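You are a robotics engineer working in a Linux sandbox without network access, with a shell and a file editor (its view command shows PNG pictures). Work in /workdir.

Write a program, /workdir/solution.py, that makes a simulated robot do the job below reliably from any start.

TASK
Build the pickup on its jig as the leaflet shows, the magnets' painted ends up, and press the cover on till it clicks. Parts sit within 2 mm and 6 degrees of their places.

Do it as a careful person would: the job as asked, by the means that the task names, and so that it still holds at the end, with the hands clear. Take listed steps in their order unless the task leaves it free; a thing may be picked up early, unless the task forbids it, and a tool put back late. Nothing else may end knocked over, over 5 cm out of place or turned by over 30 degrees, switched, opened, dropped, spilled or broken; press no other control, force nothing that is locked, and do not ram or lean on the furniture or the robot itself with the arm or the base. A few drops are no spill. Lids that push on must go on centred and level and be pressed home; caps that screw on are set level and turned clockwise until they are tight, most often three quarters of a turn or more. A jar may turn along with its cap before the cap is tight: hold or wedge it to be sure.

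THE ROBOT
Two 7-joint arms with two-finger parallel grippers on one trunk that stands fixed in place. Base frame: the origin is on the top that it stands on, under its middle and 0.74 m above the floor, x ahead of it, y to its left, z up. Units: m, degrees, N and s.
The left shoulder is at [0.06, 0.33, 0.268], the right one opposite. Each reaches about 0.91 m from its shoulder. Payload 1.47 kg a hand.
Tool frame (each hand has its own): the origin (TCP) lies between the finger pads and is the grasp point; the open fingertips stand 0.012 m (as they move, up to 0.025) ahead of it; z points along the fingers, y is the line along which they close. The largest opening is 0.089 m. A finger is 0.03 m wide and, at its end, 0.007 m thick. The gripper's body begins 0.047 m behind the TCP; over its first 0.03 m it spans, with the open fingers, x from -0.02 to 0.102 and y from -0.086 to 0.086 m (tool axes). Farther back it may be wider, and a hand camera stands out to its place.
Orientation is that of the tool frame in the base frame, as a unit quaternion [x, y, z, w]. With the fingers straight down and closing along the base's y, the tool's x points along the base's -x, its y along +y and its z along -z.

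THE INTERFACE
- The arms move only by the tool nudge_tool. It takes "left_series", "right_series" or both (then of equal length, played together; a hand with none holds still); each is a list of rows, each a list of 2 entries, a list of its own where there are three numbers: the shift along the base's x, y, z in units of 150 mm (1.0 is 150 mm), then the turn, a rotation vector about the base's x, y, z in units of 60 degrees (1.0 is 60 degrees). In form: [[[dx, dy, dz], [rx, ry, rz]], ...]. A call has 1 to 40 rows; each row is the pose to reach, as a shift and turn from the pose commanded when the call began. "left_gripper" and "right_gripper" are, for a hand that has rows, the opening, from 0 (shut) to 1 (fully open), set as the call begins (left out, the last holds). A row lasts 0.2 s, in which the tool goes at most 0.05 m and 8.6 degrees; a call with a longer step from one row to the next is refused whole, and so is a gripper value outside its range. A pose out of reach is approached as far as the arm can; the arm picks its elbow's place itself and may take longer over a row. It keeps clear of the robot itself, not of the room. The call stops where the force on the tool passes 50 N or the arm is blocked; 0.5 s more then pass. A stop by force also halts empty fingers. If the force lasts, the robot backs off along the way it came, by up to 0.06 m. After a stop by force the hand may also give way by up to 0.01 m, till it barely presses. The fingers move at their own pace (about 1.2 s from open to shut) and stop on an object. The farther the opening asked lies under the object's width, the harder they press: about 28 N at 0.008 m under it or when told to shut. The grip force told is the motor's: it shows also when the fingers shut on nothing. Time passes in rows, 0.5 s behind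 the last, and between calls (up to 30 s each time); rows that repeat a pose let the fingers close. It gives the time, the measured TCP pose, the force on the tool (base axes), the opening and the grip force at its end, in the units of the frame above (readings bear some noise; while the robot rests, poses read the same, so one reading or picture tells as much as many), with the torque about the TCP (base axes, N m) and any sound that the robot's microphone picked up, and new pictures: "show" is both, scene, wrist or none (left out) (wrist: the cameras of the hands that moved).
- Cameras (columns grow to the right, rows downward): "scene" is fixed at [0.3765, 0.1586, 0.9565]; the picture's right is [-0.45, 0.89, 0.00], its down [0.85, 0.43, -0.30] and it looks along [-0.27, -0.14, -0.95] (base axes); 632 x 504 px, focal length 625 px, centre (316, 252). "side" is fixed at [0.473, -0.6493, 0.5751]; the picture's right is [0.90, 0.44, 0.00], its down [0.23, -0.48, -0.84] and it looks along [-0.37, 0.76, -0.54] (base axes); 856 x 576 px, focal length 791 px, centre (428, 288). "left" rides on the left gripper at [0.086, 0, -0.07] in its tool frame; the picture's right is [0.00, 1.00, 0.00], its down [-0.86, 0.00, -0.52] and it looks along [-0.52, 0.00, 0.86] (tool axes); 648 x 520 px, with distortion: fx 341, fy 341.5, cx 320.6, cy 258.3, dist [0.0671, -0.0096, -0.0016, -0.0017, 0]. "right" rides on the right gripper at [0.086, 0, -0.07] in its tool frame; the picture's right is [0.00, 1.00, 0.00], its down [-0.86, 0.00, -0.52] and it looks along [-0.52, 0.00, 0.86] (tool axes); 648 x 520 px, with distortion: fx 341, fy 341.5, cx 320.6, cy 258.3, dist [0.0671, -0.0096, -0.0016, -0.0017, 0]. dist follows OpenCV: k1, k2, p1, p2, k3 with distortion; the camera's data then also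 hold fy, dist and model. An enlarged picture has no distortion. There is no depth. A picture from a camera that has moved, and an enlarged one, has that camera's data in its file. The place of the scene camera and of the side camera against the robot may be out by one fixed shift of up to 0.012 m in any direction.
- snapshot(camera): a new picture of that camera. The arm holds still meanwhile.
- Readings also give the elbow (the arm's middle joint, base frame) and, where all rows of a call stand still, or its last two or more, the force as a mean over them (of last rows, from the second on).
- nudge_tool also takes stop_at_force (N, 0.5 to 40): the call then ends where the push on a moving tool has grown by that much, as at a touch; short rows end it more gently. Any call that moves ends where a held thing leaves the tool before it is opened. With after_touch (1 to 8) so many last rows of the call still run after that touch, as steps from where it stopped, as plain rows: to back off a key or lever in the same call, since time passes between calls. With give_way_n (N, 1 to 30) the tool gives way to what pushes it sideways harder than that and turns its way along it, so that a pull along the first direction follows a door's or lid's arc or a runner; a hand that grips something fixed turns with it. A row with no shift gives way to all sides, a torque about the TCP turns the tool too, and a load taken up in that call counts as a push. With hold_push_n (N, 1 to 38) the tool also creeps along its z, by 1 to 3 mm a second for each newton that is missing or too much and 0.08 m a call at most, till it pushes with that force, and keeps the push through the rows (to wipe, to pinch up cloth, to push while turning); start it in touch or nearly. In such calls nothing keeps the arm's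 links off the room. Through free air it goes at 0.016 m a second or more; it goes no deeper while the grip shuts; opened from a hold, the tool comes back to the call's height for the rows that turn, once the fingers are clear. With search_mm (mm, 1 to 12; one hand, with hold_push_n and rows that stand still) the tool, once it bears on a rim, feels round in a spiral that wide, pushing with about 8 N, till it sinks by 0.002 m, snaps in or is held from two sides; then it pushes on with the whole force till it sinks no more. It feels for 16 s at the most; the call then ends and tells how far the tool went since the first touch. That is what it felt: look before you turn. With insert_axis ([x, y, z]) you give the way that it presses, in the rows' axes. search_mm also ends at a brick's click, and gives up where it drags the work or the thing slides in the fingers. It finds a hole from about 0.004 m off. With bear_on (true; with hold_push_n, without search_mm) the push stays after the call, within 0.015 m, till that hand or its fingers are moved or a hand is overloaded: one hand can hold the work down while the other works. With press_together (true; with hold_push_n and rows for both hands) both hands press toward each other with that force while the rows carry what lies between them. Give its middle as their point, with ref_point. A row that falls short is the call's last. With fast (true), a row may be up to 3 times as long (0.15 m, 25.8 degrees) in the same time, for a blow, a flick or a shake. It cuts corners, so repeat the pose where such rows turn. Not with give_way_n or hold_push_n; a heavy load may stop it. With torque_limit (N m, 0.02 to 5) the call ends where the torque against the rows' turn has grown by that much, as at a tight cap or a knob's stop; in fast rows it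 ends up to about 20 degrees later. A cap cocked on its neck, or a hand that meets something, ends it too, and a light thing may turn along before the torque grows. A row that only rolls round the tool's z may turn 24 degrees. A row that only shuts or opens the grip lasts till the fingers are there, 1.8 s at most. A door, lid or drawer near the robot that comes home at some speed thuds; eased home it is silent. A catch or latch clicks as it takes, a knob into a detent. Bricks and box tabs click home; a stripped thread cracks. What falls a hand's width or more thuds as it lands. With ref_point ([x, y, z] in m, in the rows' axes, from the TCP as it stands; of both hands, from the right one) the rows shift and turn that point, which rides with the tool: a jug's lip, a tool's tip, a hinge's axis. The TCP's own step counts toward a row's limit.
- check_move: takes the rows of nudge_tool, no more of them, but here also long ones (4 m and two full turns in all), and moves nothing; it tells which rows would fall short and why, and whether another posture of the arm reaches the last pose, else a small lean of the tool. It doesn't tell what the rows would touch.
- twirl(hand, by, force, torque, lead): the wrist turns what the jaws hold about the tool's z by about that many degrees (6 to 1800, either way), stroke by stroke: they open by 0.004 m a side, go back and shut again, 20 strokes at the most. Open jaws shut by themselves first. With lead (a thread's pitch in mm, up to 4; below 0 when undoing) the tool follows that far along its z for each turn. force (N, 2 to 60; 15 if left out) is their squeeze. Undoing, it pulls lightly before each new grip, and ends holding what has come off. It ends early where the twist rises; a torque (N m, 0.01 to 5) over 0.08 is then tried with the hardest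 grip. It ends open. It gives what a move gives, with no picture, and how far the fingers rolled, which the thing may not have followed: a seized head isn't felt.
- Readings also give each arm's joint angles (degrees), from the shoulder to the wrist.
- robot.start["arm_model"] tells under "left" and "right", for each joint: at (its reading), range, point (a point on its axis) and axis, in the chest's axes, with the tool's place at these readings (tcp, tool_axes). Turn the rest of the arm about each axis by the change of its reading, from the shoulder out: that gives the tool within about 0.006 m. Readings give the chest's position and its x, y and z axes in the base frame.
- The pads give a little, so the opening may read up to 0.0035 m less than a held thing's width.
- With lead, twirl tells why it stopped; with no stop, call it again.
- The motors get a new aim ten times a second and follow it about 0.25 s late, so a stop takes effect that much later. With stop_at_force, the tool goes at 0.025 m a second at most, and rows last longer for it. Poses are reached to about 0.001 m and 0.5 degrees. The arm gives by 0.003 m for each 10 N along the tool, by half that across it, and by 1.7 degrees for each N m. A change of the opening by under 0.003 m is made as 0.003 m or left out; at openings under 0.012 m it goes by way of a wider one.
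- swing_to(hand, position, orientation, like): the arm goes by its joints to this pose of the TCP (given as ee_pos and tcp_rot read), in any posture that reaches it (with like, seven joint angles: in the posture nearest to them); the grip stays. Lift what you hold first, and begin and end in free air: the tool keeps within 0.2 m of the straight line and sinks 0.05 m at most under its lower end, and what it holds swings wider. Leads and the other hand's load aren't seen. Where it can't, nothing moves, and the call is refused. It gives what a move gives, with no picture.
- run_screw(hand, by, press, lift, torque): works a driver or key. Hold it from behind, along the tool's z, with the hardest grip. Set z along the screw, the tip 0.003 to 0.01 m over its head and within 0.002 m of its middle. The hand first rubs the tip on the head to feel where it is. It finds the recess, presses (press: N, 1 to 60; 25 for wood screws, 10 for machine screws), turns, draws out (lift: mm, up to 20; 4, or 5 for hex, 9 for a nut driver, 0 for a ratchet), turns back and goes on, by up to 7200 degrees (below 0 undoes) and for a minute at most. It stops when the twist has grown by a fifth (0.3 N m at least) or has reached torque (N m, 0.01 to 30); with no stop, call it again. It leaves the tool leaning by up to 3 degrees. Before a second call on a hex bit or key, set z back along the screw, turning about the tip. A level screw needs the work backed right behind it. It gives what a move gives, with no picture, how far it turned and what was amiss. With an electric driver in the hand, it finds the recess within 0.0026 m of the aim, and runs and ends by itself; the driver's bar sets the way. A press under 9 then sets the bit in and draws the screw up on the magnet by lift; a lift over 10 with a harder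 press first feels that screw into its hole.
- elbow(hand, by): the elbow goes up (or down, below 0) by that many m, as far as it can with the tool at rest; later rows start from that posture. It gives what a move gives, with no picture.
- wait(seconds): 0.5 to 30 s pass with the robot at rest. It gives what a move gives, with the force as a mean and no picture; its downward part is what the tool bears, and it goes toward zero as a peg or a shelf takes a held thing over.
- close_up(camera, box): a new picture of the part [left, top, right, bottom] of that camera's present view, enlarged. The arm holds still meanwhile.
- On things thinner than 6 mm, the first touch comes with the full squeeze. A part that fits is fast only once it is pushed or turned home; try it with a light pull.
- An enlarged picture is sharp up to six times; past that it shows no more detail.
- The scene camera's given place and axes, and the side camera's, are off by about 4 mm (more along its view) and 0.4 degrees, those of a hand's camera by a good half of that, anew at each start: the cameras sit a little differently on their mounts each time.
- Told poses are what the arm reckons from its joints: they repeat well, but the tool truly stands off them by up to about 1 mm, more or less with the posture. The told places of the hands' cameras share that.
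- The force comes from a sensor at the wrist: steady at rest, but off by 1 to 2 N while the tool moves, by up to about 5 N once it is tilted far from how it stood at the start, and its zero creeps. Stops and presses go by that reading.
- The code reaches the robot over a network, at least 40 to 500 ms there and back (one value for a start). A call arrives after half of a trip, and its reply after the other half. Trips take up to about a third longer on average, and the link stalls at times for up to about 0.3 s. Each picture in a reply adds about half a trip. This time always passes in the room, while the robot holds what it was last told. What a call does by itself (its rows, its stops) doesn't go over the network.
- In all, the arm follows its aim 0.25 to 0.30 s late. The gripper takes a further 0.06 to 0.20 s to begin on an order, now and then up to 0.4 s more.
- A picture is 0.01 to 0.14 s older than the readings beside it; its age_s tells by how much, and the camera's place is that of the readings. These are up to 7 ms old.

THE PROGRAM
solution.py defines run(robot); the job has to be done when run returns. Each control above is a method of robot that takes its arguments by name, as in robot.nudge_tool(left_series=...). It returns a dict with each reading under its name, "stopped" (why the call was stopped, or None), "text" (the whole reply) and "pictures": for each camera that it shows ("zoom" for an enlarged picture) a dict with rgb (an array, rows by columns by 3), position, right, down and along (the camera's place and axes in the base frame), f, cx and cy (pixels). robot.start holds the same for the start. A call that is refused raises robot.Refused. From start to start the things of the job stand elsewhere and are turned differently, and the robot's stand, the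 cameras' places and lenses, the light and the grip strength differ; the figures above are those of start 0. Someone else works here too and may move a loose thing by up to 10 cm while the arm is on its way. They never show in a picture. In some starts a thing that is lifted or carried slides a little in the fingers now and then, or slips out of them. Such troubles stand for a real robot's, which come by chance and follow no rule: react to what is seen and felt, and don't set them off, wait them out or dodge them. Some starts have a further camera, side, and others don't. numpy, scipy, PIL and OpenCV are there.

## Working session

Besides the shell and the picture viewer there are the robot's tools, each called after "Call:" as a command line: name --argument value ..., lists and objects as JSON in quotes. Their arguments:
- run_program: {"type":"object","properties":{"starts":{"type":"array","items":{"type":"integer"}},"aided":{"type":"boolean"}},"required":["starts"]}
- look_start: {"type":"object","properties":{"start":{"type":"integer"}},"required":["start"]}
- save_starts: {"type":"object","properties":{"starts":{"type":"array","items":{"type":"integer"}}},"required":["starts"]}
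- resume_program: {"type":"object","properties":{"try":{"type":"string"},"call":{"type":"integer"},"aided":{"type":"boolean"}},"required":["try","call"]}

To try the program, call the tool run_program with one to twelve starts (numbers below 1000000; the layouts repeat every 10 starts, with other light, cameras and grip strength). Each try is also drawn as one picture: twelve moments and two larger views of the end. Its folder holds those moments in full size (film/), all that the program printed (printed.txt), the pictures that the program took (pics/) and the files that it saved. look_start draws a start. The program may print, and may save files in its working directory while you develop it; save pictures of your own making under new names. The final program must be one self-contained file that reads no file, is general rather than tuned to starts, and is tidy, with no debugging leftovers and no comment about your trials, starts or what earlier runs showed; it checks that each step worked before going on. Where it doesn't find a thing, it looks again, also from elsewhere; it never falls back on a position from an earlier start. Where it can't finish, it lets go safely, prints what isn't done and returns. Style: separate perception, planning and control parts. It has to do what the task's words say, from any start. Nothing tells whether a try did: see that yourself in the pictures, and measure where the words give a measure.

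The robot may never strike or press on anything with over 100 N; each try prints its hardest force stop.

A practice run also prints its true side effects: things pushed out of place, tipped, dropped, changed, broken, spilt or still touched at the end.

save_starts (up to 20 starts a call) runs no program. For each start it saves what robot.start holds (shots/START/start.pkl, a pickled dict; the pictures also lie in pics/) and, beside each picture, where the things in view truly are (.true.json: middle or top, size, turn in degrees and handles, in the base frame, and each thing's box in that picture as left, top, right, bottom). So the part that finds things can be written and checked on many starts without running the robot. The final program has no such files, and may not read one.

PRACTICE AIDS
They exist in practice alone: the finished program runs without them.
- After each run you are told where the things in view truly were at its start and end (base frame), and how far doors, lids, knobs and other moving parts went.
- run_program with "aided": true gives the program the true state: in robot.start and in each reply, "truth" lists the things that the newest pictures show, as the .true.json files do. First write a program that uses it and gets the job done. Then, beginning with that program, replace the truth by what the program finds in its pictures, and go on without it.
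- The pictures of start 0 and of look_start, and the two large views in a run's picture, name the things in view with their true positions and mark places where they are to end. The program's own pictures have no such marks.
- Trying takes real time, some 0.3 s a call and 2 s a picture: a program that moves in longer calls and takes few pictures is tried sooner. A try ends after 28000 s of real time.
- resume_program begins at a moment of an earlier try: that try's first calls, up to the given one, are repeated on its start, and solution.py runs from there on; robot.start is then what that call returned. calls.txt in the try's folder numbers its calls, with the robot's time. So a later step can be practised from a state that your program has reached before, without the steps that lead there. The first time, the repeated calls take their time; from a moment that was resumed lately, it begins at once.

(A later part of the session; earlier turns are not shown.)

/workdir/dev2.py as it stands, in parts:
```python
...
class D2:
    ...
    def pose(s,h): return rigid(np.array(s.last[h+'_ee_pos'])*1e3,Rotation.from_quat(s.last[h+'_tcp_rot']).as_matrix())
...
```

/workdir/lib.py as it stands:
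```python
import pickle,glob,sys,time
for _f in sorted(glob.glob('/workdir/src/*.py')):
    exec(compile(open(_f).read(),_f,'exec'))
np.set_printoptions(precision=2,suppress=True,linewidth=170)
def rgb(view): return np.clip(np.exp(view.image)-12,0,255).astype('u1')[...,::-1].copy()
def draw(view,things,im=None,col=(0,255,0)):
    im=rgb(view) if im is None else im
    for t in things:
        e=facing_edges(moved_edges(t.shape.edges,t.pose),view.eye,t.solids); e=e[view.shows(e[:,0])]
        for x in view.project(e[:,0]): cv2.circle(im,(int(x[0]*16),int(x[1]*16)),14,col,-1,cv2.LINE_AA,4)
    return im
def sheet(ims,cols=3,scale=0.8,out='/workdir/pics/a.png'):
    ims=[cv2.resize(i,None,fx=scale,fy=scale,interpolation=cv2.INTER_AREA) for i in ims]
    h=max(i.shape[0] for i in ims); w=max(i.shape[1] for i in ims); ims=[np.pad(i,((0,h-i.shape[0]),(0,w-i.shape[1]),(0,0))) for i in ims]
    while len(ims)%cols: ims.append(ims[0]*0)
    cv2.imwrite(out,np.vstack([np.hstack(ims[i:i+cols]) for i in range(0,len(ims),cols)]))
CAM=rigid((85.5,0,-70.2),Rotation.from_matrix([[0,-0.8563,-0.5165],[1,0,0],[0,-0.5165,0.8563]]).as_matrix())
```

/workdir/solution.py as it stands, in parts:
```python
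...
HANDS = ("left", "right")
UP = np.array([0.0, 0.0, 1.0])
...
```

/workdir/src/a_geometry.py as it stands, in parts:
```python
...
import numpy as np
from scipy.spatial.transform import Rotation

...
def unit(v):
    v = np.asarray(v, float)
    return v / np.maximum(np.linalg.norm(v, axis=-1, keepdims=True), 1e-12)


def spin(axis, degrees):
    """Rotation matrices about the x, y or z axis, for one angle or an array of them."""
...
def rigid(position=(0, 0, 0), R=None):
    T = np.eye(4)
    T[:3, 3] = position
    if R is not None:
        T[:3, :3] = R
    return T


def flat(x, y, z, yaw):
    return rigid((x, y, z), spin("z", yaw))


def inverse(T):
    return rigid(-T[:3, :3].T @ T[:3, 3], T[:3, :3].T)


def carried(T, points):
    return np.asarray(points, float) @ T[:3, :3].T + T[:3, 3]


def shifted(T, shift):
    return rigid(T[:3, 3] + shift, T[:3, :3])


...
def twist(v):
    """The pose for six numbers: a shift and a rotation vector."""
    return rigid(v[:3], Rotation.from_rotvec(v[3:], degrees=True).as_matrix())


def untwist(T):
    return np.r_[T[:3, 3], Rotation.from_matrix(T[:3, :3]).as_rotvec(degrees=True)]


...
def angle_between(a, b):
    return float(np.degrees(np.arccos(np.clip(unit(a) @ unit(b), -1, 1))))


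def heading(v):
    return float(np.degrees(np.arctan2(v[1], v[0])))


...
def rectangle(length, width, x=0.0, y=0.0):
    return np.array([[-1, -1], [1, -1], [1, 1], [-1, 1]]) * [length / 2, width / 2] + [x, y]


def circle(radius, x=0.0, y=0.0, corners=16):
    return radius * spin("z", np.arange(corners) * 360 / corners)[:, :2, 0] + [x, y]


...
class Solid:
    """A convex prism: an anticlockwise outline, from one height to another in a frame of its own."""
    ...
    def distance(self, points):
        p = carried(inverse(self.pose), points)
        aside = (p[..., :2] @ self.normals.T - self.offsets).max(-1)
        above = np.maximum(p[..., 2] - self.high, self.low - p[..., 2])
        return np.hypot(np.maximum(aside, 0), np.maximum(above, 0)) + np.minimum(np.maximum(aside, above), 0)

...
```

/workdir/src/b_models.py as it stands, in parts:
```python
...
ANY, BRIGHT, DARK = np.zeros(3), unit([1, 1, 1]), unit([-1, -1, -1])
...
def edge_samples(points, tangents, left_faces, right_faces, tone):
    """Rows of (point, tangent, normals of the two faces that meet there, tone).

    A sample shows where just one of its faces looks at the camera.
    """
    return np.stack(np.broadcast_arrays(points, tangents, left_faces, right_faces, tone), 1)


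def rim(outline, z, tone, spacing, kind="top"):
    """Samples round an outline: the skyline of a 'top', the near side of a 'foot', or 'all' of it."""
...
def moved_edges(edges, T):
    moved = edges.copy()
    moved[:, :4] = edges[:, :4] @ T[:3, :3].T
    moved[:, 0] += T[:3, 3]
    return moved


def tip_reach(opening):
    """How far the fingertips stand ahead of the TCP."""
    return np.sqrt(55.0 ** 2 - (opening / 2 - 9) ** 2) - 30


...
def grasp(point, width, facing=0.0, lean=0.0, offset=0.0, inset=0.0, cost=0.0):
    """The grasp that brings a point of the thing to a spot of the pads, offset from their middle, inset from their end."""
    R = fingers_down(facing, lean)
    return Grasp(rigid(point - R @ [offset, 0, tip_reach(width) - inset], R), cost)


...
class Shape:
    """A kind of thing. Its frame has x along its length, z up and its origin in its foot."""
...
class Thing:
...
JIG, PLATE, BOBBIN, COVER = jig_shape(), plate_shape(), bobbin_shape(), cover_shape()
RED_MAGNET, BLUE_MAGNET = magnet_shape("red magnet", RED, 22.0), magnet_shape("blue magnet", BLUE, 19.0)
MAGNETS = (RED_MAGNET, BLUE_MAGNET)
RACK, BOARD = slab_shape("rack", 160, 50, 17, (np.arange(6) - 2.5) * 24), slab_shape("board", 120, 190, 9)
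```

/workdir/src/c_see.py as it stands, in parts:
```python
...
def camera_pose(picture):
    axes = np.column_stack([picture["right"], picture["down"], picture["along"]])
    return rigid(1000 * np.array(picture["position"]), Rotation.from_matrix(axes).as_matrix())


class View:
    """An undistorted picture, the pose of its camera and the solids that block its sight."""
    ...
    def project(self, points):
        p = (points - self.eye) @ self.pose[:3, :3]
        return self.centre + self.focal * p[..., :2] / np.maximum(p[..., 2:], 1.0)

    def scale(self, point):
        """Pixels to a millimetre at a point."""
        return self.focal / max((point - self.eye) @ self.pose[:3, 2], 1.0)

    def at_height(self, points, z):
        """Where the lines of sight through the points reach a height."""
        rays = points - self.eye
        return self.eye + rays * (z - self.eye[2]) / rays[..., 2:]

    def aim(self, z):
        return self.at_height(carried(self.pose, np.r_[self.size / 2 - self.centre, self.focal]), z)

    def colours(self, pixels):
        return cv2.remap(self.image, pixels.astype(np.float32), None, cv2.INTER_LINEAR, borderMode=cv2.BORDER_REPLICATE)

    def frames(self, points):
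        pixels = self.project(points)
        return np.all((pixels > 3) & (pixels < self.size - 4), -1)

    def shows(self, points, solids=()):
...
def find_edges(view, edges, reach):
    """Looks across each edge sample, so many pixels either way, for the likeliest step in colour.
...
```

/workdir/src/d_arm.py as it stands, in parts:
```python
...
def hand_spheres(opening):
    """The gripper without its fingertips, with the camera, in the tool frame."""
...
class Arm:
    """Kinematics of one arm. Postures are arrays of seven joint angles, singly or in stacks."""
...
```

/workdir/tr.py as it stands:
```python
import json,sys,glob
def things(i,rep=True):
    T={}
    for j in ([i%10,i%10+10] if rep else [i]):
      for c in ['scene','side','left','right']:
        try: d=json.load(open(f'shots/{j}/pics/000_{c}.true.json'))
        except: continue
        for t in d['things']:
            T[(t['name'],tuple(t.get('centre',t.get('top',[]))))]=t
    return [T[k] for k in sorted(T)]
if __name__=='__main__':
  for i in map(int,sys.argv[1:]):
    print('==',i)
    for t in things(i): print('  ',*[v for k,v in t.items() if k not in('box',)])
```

View /workdir/pics/a.png

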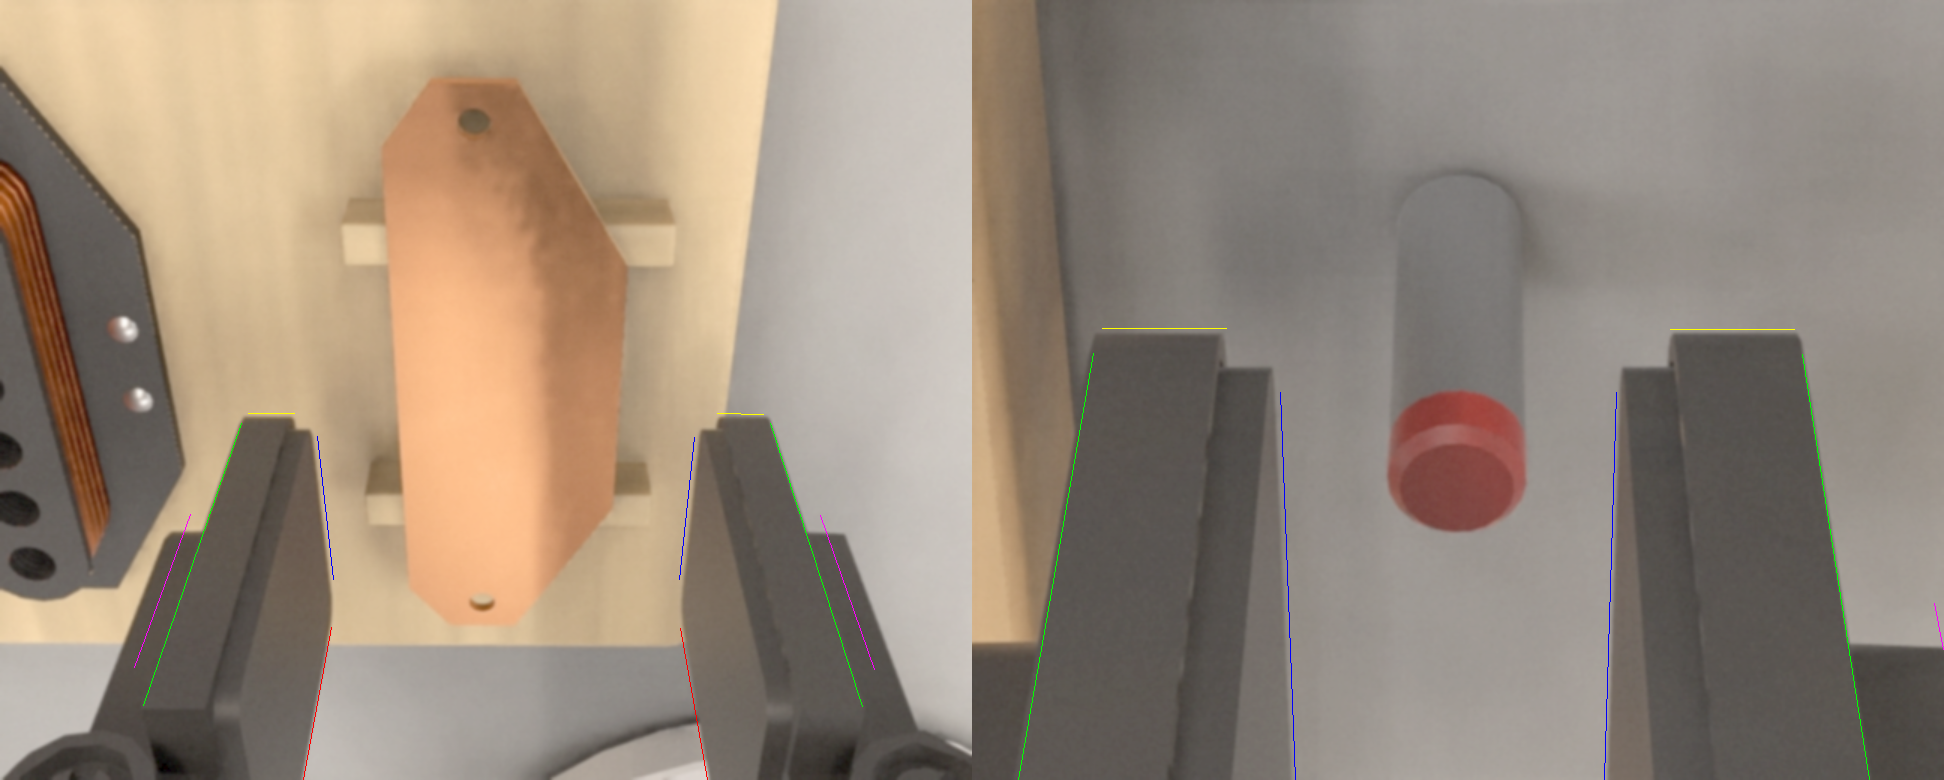

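```bash
cd /workdir; python3 - <<'E'
exec(open('/workdir/lib.py').read())
L=[p for r in ('009','010') for p in pickle.load(open(f'/workdir/runs/{r}_start14/log.pkl','rb'))]
for p in L[::2]: print(p['tag'],untwist(inverse(CAM)@inverse(p['T'])@camera_pose(p)),p['T'][:3,3],p['age_s'])
S=pickle.load(open('shots/14/start.pkl','rb'))
for h in HANDS:
    T=rigid(np.array(S[h+'_ee_pos'])*1e3,Rotation.from_quat(S[h+'_tcp_rot']).as_matrix()); print(h,untwist(inverse(CAM)@inverse(T)@camera_pose(S['pictures'][h])))
E
```

```text
pre [-0.19  0.05 -0.21 -0.02  0.05 -0.11] [108.6 178.8  65.5] 0.028
lift [ 0.1  -0.33 -0.18 -0.08  0.14 -0.09] [108.4 179.   89.9] 0.032
down [ 0.3  -0.08 -0.26  0.01  0.02 -0.09] [163.3  30.   56.3] 0.054
placed [ 0.24 -0.43 -0.26  0.05 -0.01  0.09] [163.3  29.6  85.2] 0.053
lift [-0.05 -0.28  0.16 -0.01 -0.04 -0.06] [176.5 175.8  89.7] 0.056
down [-0.   -0.32 -0.63 -0.08  0.05  0.01] [167.   30.1  57.2] 0.032
bpre [ 0.12 -0.9  -0.4  -0.08 -0.06  0.05] [222.6 186.1  68.6] 0.051
bover [ 0.24 -0.57 -0.02 -0.11  0.01 -0.04] [167.   30.4  71.2] 0.04
bplaced [ 0.04 -0.02 -0.55  0.09  0.01 -0.04] [167.1  29.9  88.5] 0.052
mheld [-0.24  0.33  0.41 -0.06  0.03  0.02] [ 223.  -129.5   39.7] 0.041
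mover2 [-0.14  0.55  0.26 -0.07  0.03 -0.03] [166.9  25.6  85.1] 0.042
left [ 0.17 -0.32 -1.33 -0.01  0.02 -0.02]
right [-0.5   0.02 -0.22 -0.04  0.06 -0.01]
```

```bash
cd /workdir; cat > dims.py <<'E'
exec(open('/workdir/lib.py').read())
from scipy.optimize import least_squares
def fit_dims(build,par,stages=(1.0,0.6,0.4,0.3),prior=0.02):
    """build(par)-> list of (view, edges in the view's frame, solids)"""
    v=np.array(par,float); v0=v.copy()
    for st in stages:
        obs=[]
        for view,E,sol in build(v):
            l,r=((E[:,k]*(view.eye-E[:,0])).sum(1)>0 for k in(2,3)); E=E.copy(); E[r,1]*=-1
            ok=(l!=r)&view.shows(E[:,0],sol); s=view.scale(E[:,0].mean(0))
            u,n,g=find_edges(view,E[ok],max(2,st*s)); obs.append((ok,u,n,np.clip(g/0.04-.5,0,1)/s))
        def res(v): return np.concatenate([((vw.project(E[ok,0])-u)*n).sum(1)*w for (vw,E,_),(ok,u,n,w) in zip(build(v),obs)]+[prior*(v-v0)])
        r=least_squares(res,v,loss='cauchy',f_scale=st/3,max_nfev=10,diff_step=None); v=r.x
    print('n',len(r.fun),'med',np.median(np.abs(r.fun)).round(3)); return v
def line(a,b,n,tone=DARK):
    a,b=np.array(a,float),np.array(b,float); return edge_samples(np.linspace(a,b,n),unit(b-a),UP*0,UP*0,tone)
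E
python3 - <<'E'
exec(open('/workdir/dims.py').read())
HE=twist(np.array([0.74,-0.12,-3.72,0.12,-0.18,-0.03]))
L=[p for r in ('009','010') for p in pickle.load(open(f'/workdir/runs/{r}_start14/log.pkl','rb'))]
def fing(q,w):
    t7,zc,zp,xf,yb,zb,gy=q; t=tip_reach(w); w=w/2+gy; E=[]
    P=[((16,w+t7,t-14),(16,w+t7,t-4),12),((14.8,w+t7-.7,t-zc),(14.8,w+2.7,t-zc),8),((11,w,t-zp),(-11,w,t-zp),12),((xf,w,t-6),(xf,w,t-30),12),((8.5,w+yb,t-28),(8.5,w+yb,t-13),12),((7,w+yb-.7,t-zb),(7,w+9.5,t-zb),8)]
    for a,b,n in P:
        E+=[line(a,b,n),line(np.array(b)*[1,-1,1],np.array(a)*[1,-1,1],n)]
    E=np.vstack(E); E[:,2]=[1,0,0]; E[:,3]=[-1,0,0]; return E
for sel in ([0],[6],[12],[17],[0,6,11,12,17]):
    V=[View(L[i],CAM@HE) for i in sel]
    def build(v):
        out=[]
        for i,vw in zip(sel,V):
            vw.pose=CAM@HE@twist(np.r_[v[7],0,0,0,0,v[8]]); vw.eye=vw.pose[:3,3]; out.append((vw,fing(v[:7],L[i]['w']),[]))
        return out
    print(sel,fit_dims(build,[7,1.4,1.2,-15,14,8,0,0,0],(2,1,.6,.4,.3)))
E
```

```text
n 131 med 0.007
[0] [  6.78   1.23   0.94 -15.32  13.49  10.88   0.33   0.08   0.02]
n 127 med 0.012
[6] [  6.51   1.19  -0.52 -16.76  13.24  10.86   0.52   0.08   0.  ]
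n 127 med 0.012
[12] [  6.57   1.21  -0.42 -16.8   13.35  10.87   0.43   0.06   0.01]
n 81 med 0.01
[17] [  6.78   1.01  -1.64 -15.    13.98  10.7    0.31   0.09  -0.02]
n 561 med 0.033
[0, 6, 11, 12, 17] [  7.05   1.18   2.35 -13.8   13.79  10.84  -0.02   0.06   0.02]
```

```bash
cd /workdir; python3 - <<'E'
s=open('src/b_models.py').read()
s+='''

def leaflet_shape():
    """The leaflet leans back, towards +y, from its foot line."""
    back = rigid(R=spin("x", 54))
    face = rectangle(420, 328, y=164)
    stand = Solid(np.array([[0, 0], [200, 0], [193, 265]], float), -212, 212, rigid(R=spin("z", 90) @ spin("x", 90)))
    edges = moved_edges(rim(face, 0, BRIGHT, 5, "all"), back)
    return Shape("leaflet", BRIGHT, 2.0, [stand], edges[edges[:, 0, 2] < 120])


LEAFLET = leaflet_shape()


def finger_shape(opening):
    """The two fingers in the tool frame, with the lines that bound them as the hand's camera sees them."""
    w, tip = opening / 2, tip_reach(opening)
    lines = [((16, 7, -14), (16, 7, -4)), ((14.8, 6.4, -1.2), (14.8, 2.7, -1.2)), ((11, 0, -2.3), (-11, 0, -2.3)),
             ((-13.8, 0, -6), (-13.8, 0, -30)), ((8.5, 13.8, -28), (8.5, 13.8, -13)), ((7, 13.1, -10.8), (7, 9.5, -10.8))]
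    solids, edges = [], []
    for s in (-1, 1):
        solids += [Solid(rectangle(31, 7, y=s * (w + 3.5)), tip - 46, tip),
                   Solid(rectangle(17, 7, y=s * (w + 10.5)), tip - 46, tip - 9),
                   Solid(rectangle(40, 40, y=s * (w + 24)), tip - 90, tip - 36)]
        for line in lines:
            start, end = ((np.array(line) + [0, w, tip]) * [1, s, 1])[::-s]
            edges.append(edge_samples(np.linspace(start, end, 12), unit(end - start), UP, -UP, DARK))
    return Shape("fingers", DARK, tip, solids, np.vstack(edges))
'''
open('src/b_models.py','w').write(s)
s=open('src/c_see.py').read()
s+='''

class Plan:
    """What some views show of a level plane, as a picture in the base frame's x and y."""

    def __init__(self, views, z, cell, around=None, radius=600.0):
        around = np.mean([view.aim(z) for view in views], 0) if around is None else around
        corners = np.vstack([view.footprint(z) for view in views])[:, :2]
        self.low = np.maximum(corners.min(0) - 60, around[:2] - radius)
        high = np.maximum(np.minimum(corners.max(0) + 60, around[:2] + radius), self.low + 4 * cell)
        x, y = np.meshgrid(*[np.arange(a, b, cell) for a, b in zip(self.low, high)])
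        self.cell, self.points = cell, np.dstack([x, y, np.full(x.shape, float(z))])
        self.image, self.seen = np.zeros(self.points.shape, np.float32), np.zeros(x.shape, bool)
        for view in views:
            inside = view.frames(self.points) & ~self.seen
            blur = 0.35 * cell * view.scale(view.aim(z))
            self.image[inside] = view.colours(view.project(self.points), blur)[inside]
            self.seen |= inside

    def slopes(self, tone):
        """The directions in which a tone rises, each as long as the rise is plain, up to one."""
        level = self.image @ tone.astype(np.float32)
        rise = np.dstack([cv2.Sobel(level, -1, 1, 0), cv2.Sobel(level, -1, 0, 1)]) / 4
        rise *= cv2.erode(self.seen.astype(np.uint8), np.ones((3, 3)))[..., None]
        return rise / np.sqrt((rise ** 2).sum(2, keepdims=True) + 0.08 ** 2)


def peaks(score, apart, count):
    """Indices of the highest values that lie some cells apart, best first."""
    tops = np.argwhere(score >= cv2.dilate(score, np.ones((2 * int(apart) + 1,) * 2)))
    return [tuple(top) for top in tops[np.argsort(-score[tuple(tops.T)])[:count]]]


def guesses(shape, plan, yaws, count):
    """The level poses at which a shape's plainest edges best match a plan view."""
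    edges = shape.edges[np.abs(shape.edges[:, 0, 2] - shape.level) < 2.5]
    half = int(np.linalg.norm(edges[:, 0, :2], axis=1).max() / plan.cell) + 2
    slopes = cv2.copyMakeBorder(plan.slopes(shape.tone), half, half, half, half, cv2.BORDER_CONSTANT)
    slopes = cv2.GaussianBlur(slopes, (0, 0), 0.7)
    scores = []
    for yaw in yaws:
        turned = moved_edges(edges, flat(0, 0, 0, yaw))
        columns, rows = np.round(turned[:, 0, :2] / plan.cell).astype(int).T + half
        template = np.zeros((2 * half + 1, 2 * half + 1, 2), np.float32)
        np.add.at(template, (rows, columns), np.cross(UP, turned[:, 1])[:, :2] / len(edges))
        scores.append(cv2.matchTemplate(slopes, template, cv2.TM_CCORR))
    best, which = np.max(scores, 0), np.argmax(scores, 0)
    return [flat(*(plan.points[top] - UP * shape.level), yaws[which[top]]) for top in peaks(best, 5 / plan.cell, count)]
'''
s=s.replace('''    def aim(self, z):
        return self.at_height(carried(self.pose, np.r_[self.size / 2 - self.centre, self.focal]), z)

    def colours(self, pixels):
        return cv2.remap(self.image, pixels.astype(np.float32), None, cv2.INTER_LINEAR, borderMode=cv2.BORDER_REPLICATE)
''','''    def footprint(self, z):
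        """Where the picture's corners fall on a level plane, or a far point for those that don't."""
        rays = unit(np.c_[rectangle(*self.size, *(self.size / 2 - self.centre)), np.full(4, self.focal)]) @ self.pose[:3, :3].T
        return self.eye + rays * (z - self.eye[2]) / np.minimum(rays[:, 2:], -0.2)

    def aim(self, z):
        return self.at_height(carried(self.pose, np.r_[self.size / 2 - self.centre, self.focal]), z)

    def colours(self, pixels, blur=0.0):
        image = cv2.GaussianBlur(self.image, (0, 0), blur) if blur > 0.5 else self.image
        return cv2.remap(image, pixels.astype(np.float32), None, cv2.INTER_LINEAR, borderMode=cv2.BORDER_REPLICATE)
''')
open('src/c_see.py','w').write(s)
E
cat > src/e_plan.py <<'E'


# ======================================================================================
# Planning: which hand takes a thing, how, and in which posture
# ======================================================================================

TRUNK = [Solid(circle(46), 0, 92), Solid(rectangle(186, 50, x=-22), 92, 112),
         Solid(circle(20), 0, 700, rigid((-15, 0, 110), spin("y", -14)))]
PARKED = np.array([150.0, 35, 120, 75, 0, 60, 0])


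def other_hand(hand):
    return HANDS[1 - HANDS.index(hand)]


def finger_points(width, opening):
    """Points that fill the room that the fingertips take up as they close from an opening to a width."""
    across = np.linspace(width / 2, opening / 2 + 7, 4)
    blades = list(itertools.product(np.linspace(-15, 15, 11), across, (0, -6, -12, -19, -26)))
    bosses = list(itertools.product((-8, -3, 3, 8), [opening / 2 + 13], (-8, -14, -20, -26)))
    points = np.array(blades + bosses) + [0, 0, tip_reach(width)]
    return np.vstack([points, points * [1, -1, 1]])


def shortfall(value, wanted):
    return np.maximum(wanted - value, 0)


@dataclass(eq=False)
class Stance:
    """A hand's pose at its work, the way that it comes from, and a posture for it."""
    hand: str
    tool: np.ndarray
    way_out: np.ndarray
    posture: np.ndarray
    cost: float

    def above(self, height):
        return shifted(self.tool, self.way_out * height / self.way_out[2])


class Planner:
    """Ranks poses and postures by their distance from the robot itself, its limits and the room."""

    def __init__(self, start):
        self.arms = {hand: Arm(start, hand) for hand in HANDS}
        self.idle = {hand: self.arms[other_hand(hand)].spheres(PARKED, 0.0)[:2] for hand in HANDS}

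    def hand_cost(self, tool, width, opening, room):
        """The cost of a tool pose's nearness to things; infinite if the hand would touch one."""
        tips, spheres = carried(tool, finger_points(width, opening)), hand_spheres(opening)
        centres, radii = carried(tool, spheres[:, :3]), spheres[:, 3]
        near = [solid for solid in room + TRUNK if solid.distance(tool[:3, 3]) < 200]
        finger_room = min([solid.distance(tips).min() for solid in near if solid.distance(tool[:3, 3]) < 70], default=99)
        hand_room = min([(solid.distance(centres) - radii).min() for solid in near] + [(centres[:, 2] - radii).min()])
        if tips[:, 2].min() < 0.2 or finger_room < 0.2 or hand_room < 0:
            return np.inf
        return 1.5 * shortfall(finger_room, 5) ** 2 + 2 * shortfall(hand_room, 15)

    def posture_costs(self, hand, postures, opening, room):
        arm = self.arms[hand]
        centres, radii, link = arm.spheres(postures, opening)
        i, j = np.nonzero(link[:, None] - link >= 3)
        own = (np.linalg.norm(centres[:, i] - centres[:, j], axis=2) - radii[i] - radii[j]).min(1)
        outer, links = link >= 3, (link >= 2) & (link < 7)
        idle_centres, idle_radii = self.idle[hand]
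        apart = cdist(centres[:, outer].reshape(-1, 3), idle_centres[0]) - idle_radii
        other = (apart.min(1).reshape(len(postures), -1) - radii[outer]).min(1)
        trunk = np.min([(solid.distance(centres[:, outer]) - radii[outer]).min(1) for solid in TRUNK], 0)
        low = links & (centres[..., 2] - radii < 300).any(0)
        clear = np.min([(solid.distance(centres[:, low]) - radii[low]).min(1) for solid in room]
                       + [(centres[:, low, 2] - radii[low]).min(1)], 0)
        robot, margin = np.min([own, other, trunk], 0), arm.margin(postures)
        straight, wrist = postures[:, 3], np.abs(postures[:, 5])
        costs = (0.06 * shortfall(robot, 50) ** 2 + 0.03 * shortfall(clear, 50) ** 2 + 0.1 * shortfall(margin, 25) ** 2
                 + 0.05 * shortfall(straight, 65) ** 2 + 0.05 * shortfall(wrist, 25) ** 2
                 + 0.04 * np.abs(postures[:, [2, 4]]).sum(1))
        return np.where((robot > 3) & (clear > 5) & (margin > 3) & (straight > 32), costs, np.inf)

    def stances(self, options, now, width, opening, room):
        """Yields (stance, tag) for options of (cost, hand, tool pose, way out, tag), cheapest first.

        now: the present posture of each arm; the way from there counts a little.
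        """
        order = itertools.count()
        queue = [(option[0], next(order), "new", option[1:]) for option in options]
        heapq.heapify(queue)
        while queue:
            cost, _, stage, option = heapq.heappop(queue)
            if stage == "ready":
                yield option
                continue
            hand, tool, way_out, tag = option
            if stage == "new":
                cost += self.hand_cost(tool, width, opening, room)
                if np.isfinite(cost):
                    heapq.heappush(queue, (cost, next(order), "clear", option))
                continue
            postures = self.arms[hand].postures(tool, 6.0)
            if not len(postures):
                continue
            costs = self.posture_costs(hand, postures, opening, room) + 0.015 * np.abs(postures - now[hand]).sum(1)
            for _ in range(3):
                best = costs.argmin()
                if np.isfinite(costs[best]):
                    stance = Stance(hand, tool, way_out, postures[best], cost + costs[best])
                    heapq.heappush(queue, (stance.cost, next(order), "ready", (stance, tag)))
                costs[np.abs(postures - postures[best]).max(1) < 40] = np.inf
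E
sed -i 's/^from scipy.spatial.transform import Rotation/from scipy.spatial.distance import cdist\nfrom scipy.spatial.transform import Rotation/' src/a_geometry.py
cat > plantest.py <<'E'
exec(open('/workdir/lib.py').read())
from tr import things
S=pickle.load(open('shots/4/start.pkl','rb')); P=Planner(S)
SH={'copper base plate':PLATE,'wound bobbin':BOBBIN,'pickup cover':COVER,'pickup jig':JIG,'magnet rack':RACK,'pickup parts board':BOARD,'red-tipped pole magnet':RED_MAGNET,'blue-tipped pole magnet':BLUE_MAGNET,'pickup leaflet':LEAFLET}
def world(i):
    W=[]
    for t in things(i):
        if t['name'] not in SH: continue
        s=SH[t['name']]; c=np.array(t['centre'])*1e3; T=flat(c[0],c[1],max(0,t['foot_top_z'][0]*1e3),t['yaw'])
        if s is COVER: T[2,3]=c[2]-7
        if s in(PLATE,BOBBIN): T=T@rigid((0,4,0))
        if s is LEAFLET: T=T@rigid((0,-96,0))
        if s in MAGNETS and t['tilt']>45: T[2,3]=-10
        if not any(w.shape is s and np.linalg.norm(w.pose[:3,3]-T[:3,3])<3 for w in W): W.append(Thing(s,T))
    if not any(w.shape is JIG for w in W): W.append(Thing(JIG,flat(167,-70,0,-90)))
    if not any(w.shape is RACK for w in W): W.append(Thing(RACK,flat(177,[w for w in W if w.shape is JIG][0].pose[1,3]-210,0,-90)))
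    return W
if __name__=='__main__':
  print(P.arms['right'].tool(PARKED)[:3],P.arms['right'].frames(PARKED)[1][0,4:6])
  now={h:np.array([60,0,0,140,0,50,0]) for h in HANDS}
  for i in range(10):
    W=world(i); print('==',i); jig=[w for w in W if w.shape is JIG][0]
    for t in W:
        if not t.shape.grasps or t.pose[2,3]<0: continue
        room=[s for w in W if w is not t for s in w.solids]; t0=time.time()
        opts=[(g.cost,h,t.pose@flat(0,0,0,a)@g.tool,UP,g) for g in t.shape.grasps for a in t.shape.turns for h in HANDS]
        r=next(P.stances(opts,now,t.shape.width,t.shape.width+(7 if t.shape in MAGNETS else 10),room),None)
        if r is None: print(t.shape.name,t.pose[:3,3],'NONE'); continue
        s,g=r
        if s.cost>25: print(t.shape.name,t.pose[:3,3],s.hand,round(s.cost),'g',g.cost,'lean',round(angle_between(s.tool[:3,2],-UP)),'yaw',round(heading(s.tool[:3,0])),s.posture.round(),round(time.time()-t0,1))
    room=[s for w in W for s in w.solids if w is not jig]
    g=grasp(UP*15.5,6.3,lean=-90,offset=-11.5,inset=2.6)
    for h in HANDS:
        r=next(P.stances([(0,h,jig.pose@flat(15,0,40,a)@g.tool,UP,a) for a in range(0,360,15)],now,6.3,13,room),None)
        print('  level',h,r and (round(r[0].cost),r[1],r[0].posture.round()))
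E
python3 plantest.py
```

```text
[[  -0.41   -0.86    0.3  -153.06]
 [  -0.47   -0.08   -0.88 -798.37]
 [   0.78   -0.5    -0.38  712.66]] [[ -89.62 -295.97  523.07]
 [-195.18 -545.8   746.13]]
== 0
blue magnet [ 93. 198.   0.] NONE
cover [  23. -140.    6.] left 42 g 15.200000000000001 lean 12 yaw -77 [ 28.  36.  65. 132. -67.  38.  66.] 0.7
bobbin [ 111.76 -238.8     9.  ] left 110 g 14.400000000000002 lean 24 yaw 162 [  64.   43.   17.   89.   10.   62. -126.] 0.4
  level left (40, 60, array([  40.,   64.,   21.,   81.,   21.,  118., -150.]))
  level right (40, 135, array([  41.,   67.,   28.,   78.,    8.,  124., -150.]))
== 1
blue magnet [ 103. -237.    0.] left 40 g 26.6 lean 27 yaw 31 [ 69.  31.  11. 113.  38.  33.  78.] 5.6
blue magnet [ 134. -431.    0.] right 39 g 15.8 lean 27 yaw -169 [-42.  14.  27. 156. 153. -41.   0.] 2.9
blue magnet [ 208. -401.    0.] right 49 g 14 lean 0 yaw 1 [  61.  -18.  -71.  162.  143.  -29. -156.] 0.7
base plate [120.    20.14  17.  ] NONE
red magnet [ 144. -406.    0.] right 61 g 26.6 lean 27 yaw -8 [  45.   53.  -85.  156. -136.  -55.  102.] 0.9
red magnet [ 177. -344.   10.] left 32 g 26.6 lean 27 yaw 30 [62. 51. 16. 77. 18. 49. 90.] 4.6
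  level left (86, 330, array([ 105.,   59.,  -51.,  136.,  141.,  121., -150.]))
  level right (41, 225, array([ -77.,   60.,   50.,  147.,   -0.,   76., -138.]))
== 2
red magnet [ 206. -209.    0.] left 48 g 21.0 lean 40 yaw 179 [  51.   48.   14.   85.   26.   72. -132.] 0.9
  level left (42, 225, array([  39.,   71.,   29.,   71.,    5.,  129., -150.]))
  level right (42, 225, array([ -53.,   87.,   58.,  145.,   -3.,   43., -120.]))
== 3
blue magnet [ 177. -316.   10.] left 40 g 26.6 lean 27 yaw 30 [64. 46. 11. 86. 26. 47. 84.] 4.5
red magnet [ 177. -340.   10.] left 32 g 26.6 lean 27 yaw 30 [70. 50.  5. 77. 30. 51. 84.] 5.0
red magnet [ 209. -232.    0.] left 36 g 21.0 lean 40 yaw -173 [  61.   47.    1.   84.   39.   71. -132.] 0.7
  level left (58, 120, array([ 86.,  64.,  28.,  83., -66., 129., 162.]))
  level right (41, 225, array([ -65.,   70.,   54.,  149.,    4.,   59., -132.]))
== 4
blue magnet [82. 63.  0.] right 39 g 21.0 lean 40 yaw -159 [  63.   25.    8.  122.   29.   65. -150.] 2.2
cover [284. 126.   0.] right 37 g 8.0 lean 0 yaw 61 [ 69.  24.  -6. 120.   4.  36.   0.] 0.3
  level left (59, 225, array([  39.,   71.,   29.,   71.,    5.,  129., -150.]))
  level right (59, 225, array([ -53.,   87.,   58.,  145.,   -3.,   43., -120.]))
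== 5
blue magnet [ 139. -381.    0.] right 64 g 26.6 lean 27 yaw -7 [  46.   34.  -75.  156. -150.  -45.  126.] 1.2
blue magnet [ 153. -347.    0.] NONE
blue magnet [ 184. -318.   10.] left 27 g 17.0 lean 15 yaw -1 [67. 54. 13. 68.  4. 63. 72.] 3.7
base plate [119.99  53.79  17.  ] right 49 g 14.400000000000002 lean 24 yaw -93 [  19.   50.   71.  119.  -45.   78. -150.] 0.2
  level left (61, 105, array([ 92.,  60.,  21.,  89., -74., 119., 156.]))
  level right (45, 90, array([-150.,   68.,  -50.,  156.,    4.,   60.,  132.]))
== 6
  level left (40, 225, array([  39.,   71.,   29.,   71.,    5.,  129., -150.]))
  level right (41, 240, array([ -39.,   84.,   61.,  132.,    0.,   59., -120.]))
== 7
blue magnet [ 173. -285.   10.] left 29 g 17.0 lean 15 yaw 24 [70. 41.  7. 91. 14. 47. 90.] 3.8
blue magnet [ 205. -286.    0.] NONE
  level left (51, 240, array([  44.,   71.,   16.,   66.,   23.,  127., -150.]))
  level right (51, 240, array([ -45.,   77.,   58.,  136.,    3.,   64., -126.]))
== 8
blue magnet [ 137. -409.    0.] right 46 g 26.6 lean 27 yaw 0 [  46.   43.  -81.  156. -144.  -47.  108.] 1.4
blue magnet [ 177. -344.   10.] left 36 g 26.6 lean 27 yaw 20 [60. 56. 19. 69. 13. 57. 84.] 4.6
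base plate [109.99  24.72  17.  ] NONE
red magnet [ 209. -412.    0.] right 35 g 21.0 lean 40 yaw 177 [ 72.  26. -84. 154.  16.  65. 150.] 0.6
  level left (62, 330, array([ 105.,   59.,  -51.,  136.,  141.,  121., -150.]))
  level right (41, 240, array([ -48.,   50.,   42.,  138.,   10.,   84., -150.]))
== 9
blue magnet [  99. -220.    0.] left 32 g 26.6 lean 27 yaw 24 [ 68.  30.  11. 114.  37.  37.  72.] 5.5
blue magnet [ 141. -247.    0.] left 64 g 26.6 lean 27 yaw -12 [73. 45.  0. 84. 25. 67. 48.] 1.0
blue magnet [ 145. -268.    0.] left 119 g 17.0 lean 15 yaw -1 [76. 41.  2. 90. 17. 54. 66.] 0.7
blue magnet [ 208. -333.    0.] NONE
base plate [121.    88.14  17.  ] right 30 g 28.800000000000004 lean 24 yaw 92 [ 84.  25.  -1. 114.  -3.  64.  -6.] 0.3
  level left (58, 330, array([ -42.,   87.,   62.,  149.,   36.,   20., -150.]))
  level right (41, 225, array([ -65.,   70.,   54.,  149.,    4.,   59., -132.]))
```

```bash
cd /workdir && ls && wc -l src/*.py && cat src/a_geometry.py
```

```text
dev2.py
dev3.py
devlib.py
dims.py
exp1.py
exp2.py
exp3.py
exp4.py
exp5.py
exp6.py
exp7.py
exp8.py
exp9.py
fit0.py
fit1.py
fit2.py
kin.py
lib.py
mont.py
ov.py
pics
plantest.py
q1.pkl
q2.pkl
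reach.py
runs
shots
solution.py
src
start0
tr.py
  158 src/a_geometry.py
  214 src/b_models.py
  172 src/c_see.py
  121 src/d_arm.py
  108 src/e_plan.py
  773 total
"""Builds a single-coil pickup on its jig: base plate, bobbin, six pole magnets, cover.

Lengths are in millimetres and angles in degrees; poses are 4 x 4 matrices in the base frame.
The parts of this file: geometry, models of the things, perception, planning, control, the job.
"""
import heapq
import itertools
from dataclasses import dataclass, field

import cv2
import numpy as np
from scipy.spatial.distance import cdist
from scipy.spatial.transform import Rotation

HANDS = ("left", "right")
UP = np.array([0.0, 0.0, 1.0])


class Trouble(Exception):
    """A step did not work out; the job may look again and try once more."""


# ======================================================================================
# Geometry
# ======================================================================================

def unit(v):
    v = np.asarray(v, float)
    return v / np.maximum(np.linalg.norm(v, axis=-1, keepdims=True), 1e-12)


def spin(axis, degrees):
    """Rotation matrices about the x, y or z axis, for one angle or an array of them."""
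    a = np.radians(degrees)
    k = "xyz".index(axis)
    i, j = (k + 1) % 3, (k + 2) % 3
    R = np.zeros(np.shape(a) + (3, 3))
    R[..., k, k] = 1.0
    R[..., i, i] = R[..., j, j] = np.cos(a)
    R[..., j, i] = np.sin(a)
    R[..., i, j] = -np.sin(a)
    return R


def rigid(position=(0, 0, 0), R=None):
    T = np.eye(4)
    T[:3, 3] = position
    if R is not None:
        T[:3, :3] = R
    return T


def flat(x, y, z, yaw):
    return rigid((x, y, z), spin("z", yaw))


def inverse(T):
    return rigid(-T[:3, :3].T @ T[:3, 3], T[:3, :3].T)


def carried(T, points):
    return np.asarray(points, float) @ T[:3, :3].T + T[:3, 3]


def shifted(T, shift):
    return rigid(T[:3, 3] + shift, T[:3, :3])


def raised(T, height):
    return shifted(T, UP * height)


def twist(v):
    """The pose for six numbers: a shift and a rotation vector."""
    return rigid(v[:3], Rotation.from_rotvec(v[3:], degrees=True).as_matrix())


def untwist(T):
    return np.r_[T[:3, 3], Rotation.from_matrix(T[:3, :3]).as_rotvec(degrees=True)]


def gap(A, B):
    """Shift and rotation vector, in base axes, that take pose A to pose B."""
    return np.r_[B[:3, 3] - A[:3, 3], untwist(rigid(R=B[:3, :3] @ A[:3, :3].T))[3:]]


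def angle_between(a, b):
    return float(np.degrees(np.arccos(np.clip(unit(a) @ unit(b), -1, 1))))


def heading(v):
    return float(np.degrees(np.arctan2(v[1], v[0])))


def level_direction(degrees):
    return spin("z", degrees)[:, 0]


def wrapped(degrees):
    return (degrees + 180.0) % 360.0 - 180.0


def axes_from(z, x_hint):
    """Rotation with that z axis and its x axis as near to the hint as can be."""
    z = unit(z)
    y = unit(np.cross(z, x_hint))
    return np.column_stack([np.cross(y, z), y, z])


def fingers_down(yaw, lean=0.0):
    """Tool rotation with the camera towards yaw; a positive lean takes the wrist that way too."""
    return axes_from(-UP, level_direction(yaw)) @ spin("y", -lean)


def rectangle(length, width, x=0.0, y=0.0):
    return np.array([[-1, -1], [1, -1], [1, 1], [-1, 1]]) * [length / 2, width / 2] + [x, y]


def circle(radius, x=0.0, y=0.0, corners=16):
    return radius * spin("z", np.arange(corners) * 360 / corners)[:, :2, 0] + [x, y]


def rounded(length, width, radius):
    """Outline of a rectangle with round corners."""
    arcs = [centre + radius * spin("z", start + np.linspace(4, 86, 5))[:, :2, 0]
            for centre, start in zip(rectangle(length - 2 * radius, width - 2 * radius), (180, 270, 0, 90))]
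    return np.vstack(arcs)


def wall_normals(outline):
    sides = np.roll(outline, -1, 0) - outline
    return unit(sides[:, ::-1] * [1, -1])


class Solid:
    """A convex prism: an anticlockwise outline, from one height to another in a frame of its own."""

    def __init__(self, outline, low, high, pose=np.eye(4)):
        self.outline, self.low, self.high, self.pose = outline, low, high, pose
        self.normals = wall_normals(outline)
        self.offsets = (self.normals * outline).sum(1)

    def placed(self, T):
        return Solid(self.outline, self.low, self.high, T @ self.pose)

    def distance(self, points):
        p = carried(inverse(self.pose), points)
        aside = (p[..., :2] @ self.normals.T - self.offsets).max(-1)
        above = np.maximum(p[..., 2] - self.high, self.low - p[..., 2])
        return np.hypot(np.maximum(aside, 0), np.maximum(above, 0)) + np.minimum(np.maximum(aside, above), 0)

    def hides(self, points, eye, grown=-0.3):
        """Which points have this solid between themselves and the eye."""
        planes = np.vstack([np.c_[self.normals, np.zeros(len(self.normals))], UP, -UP]) @ self.pose[:3, :3].T
        room = np.r_[self.offsets, self.high, -self.low] + grown - (points - self.pose[:3, 3]) @ planes.T
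        rate = (eye - points) @ planes.T
        crossing = room / np.where(np.abs(rate) < 1e-9, 1e-9, rate)
        return np.where(rate < 0, crossing, 0).max(-1) < np.where(rate >= 0, crossing, 1).min(-1)
```

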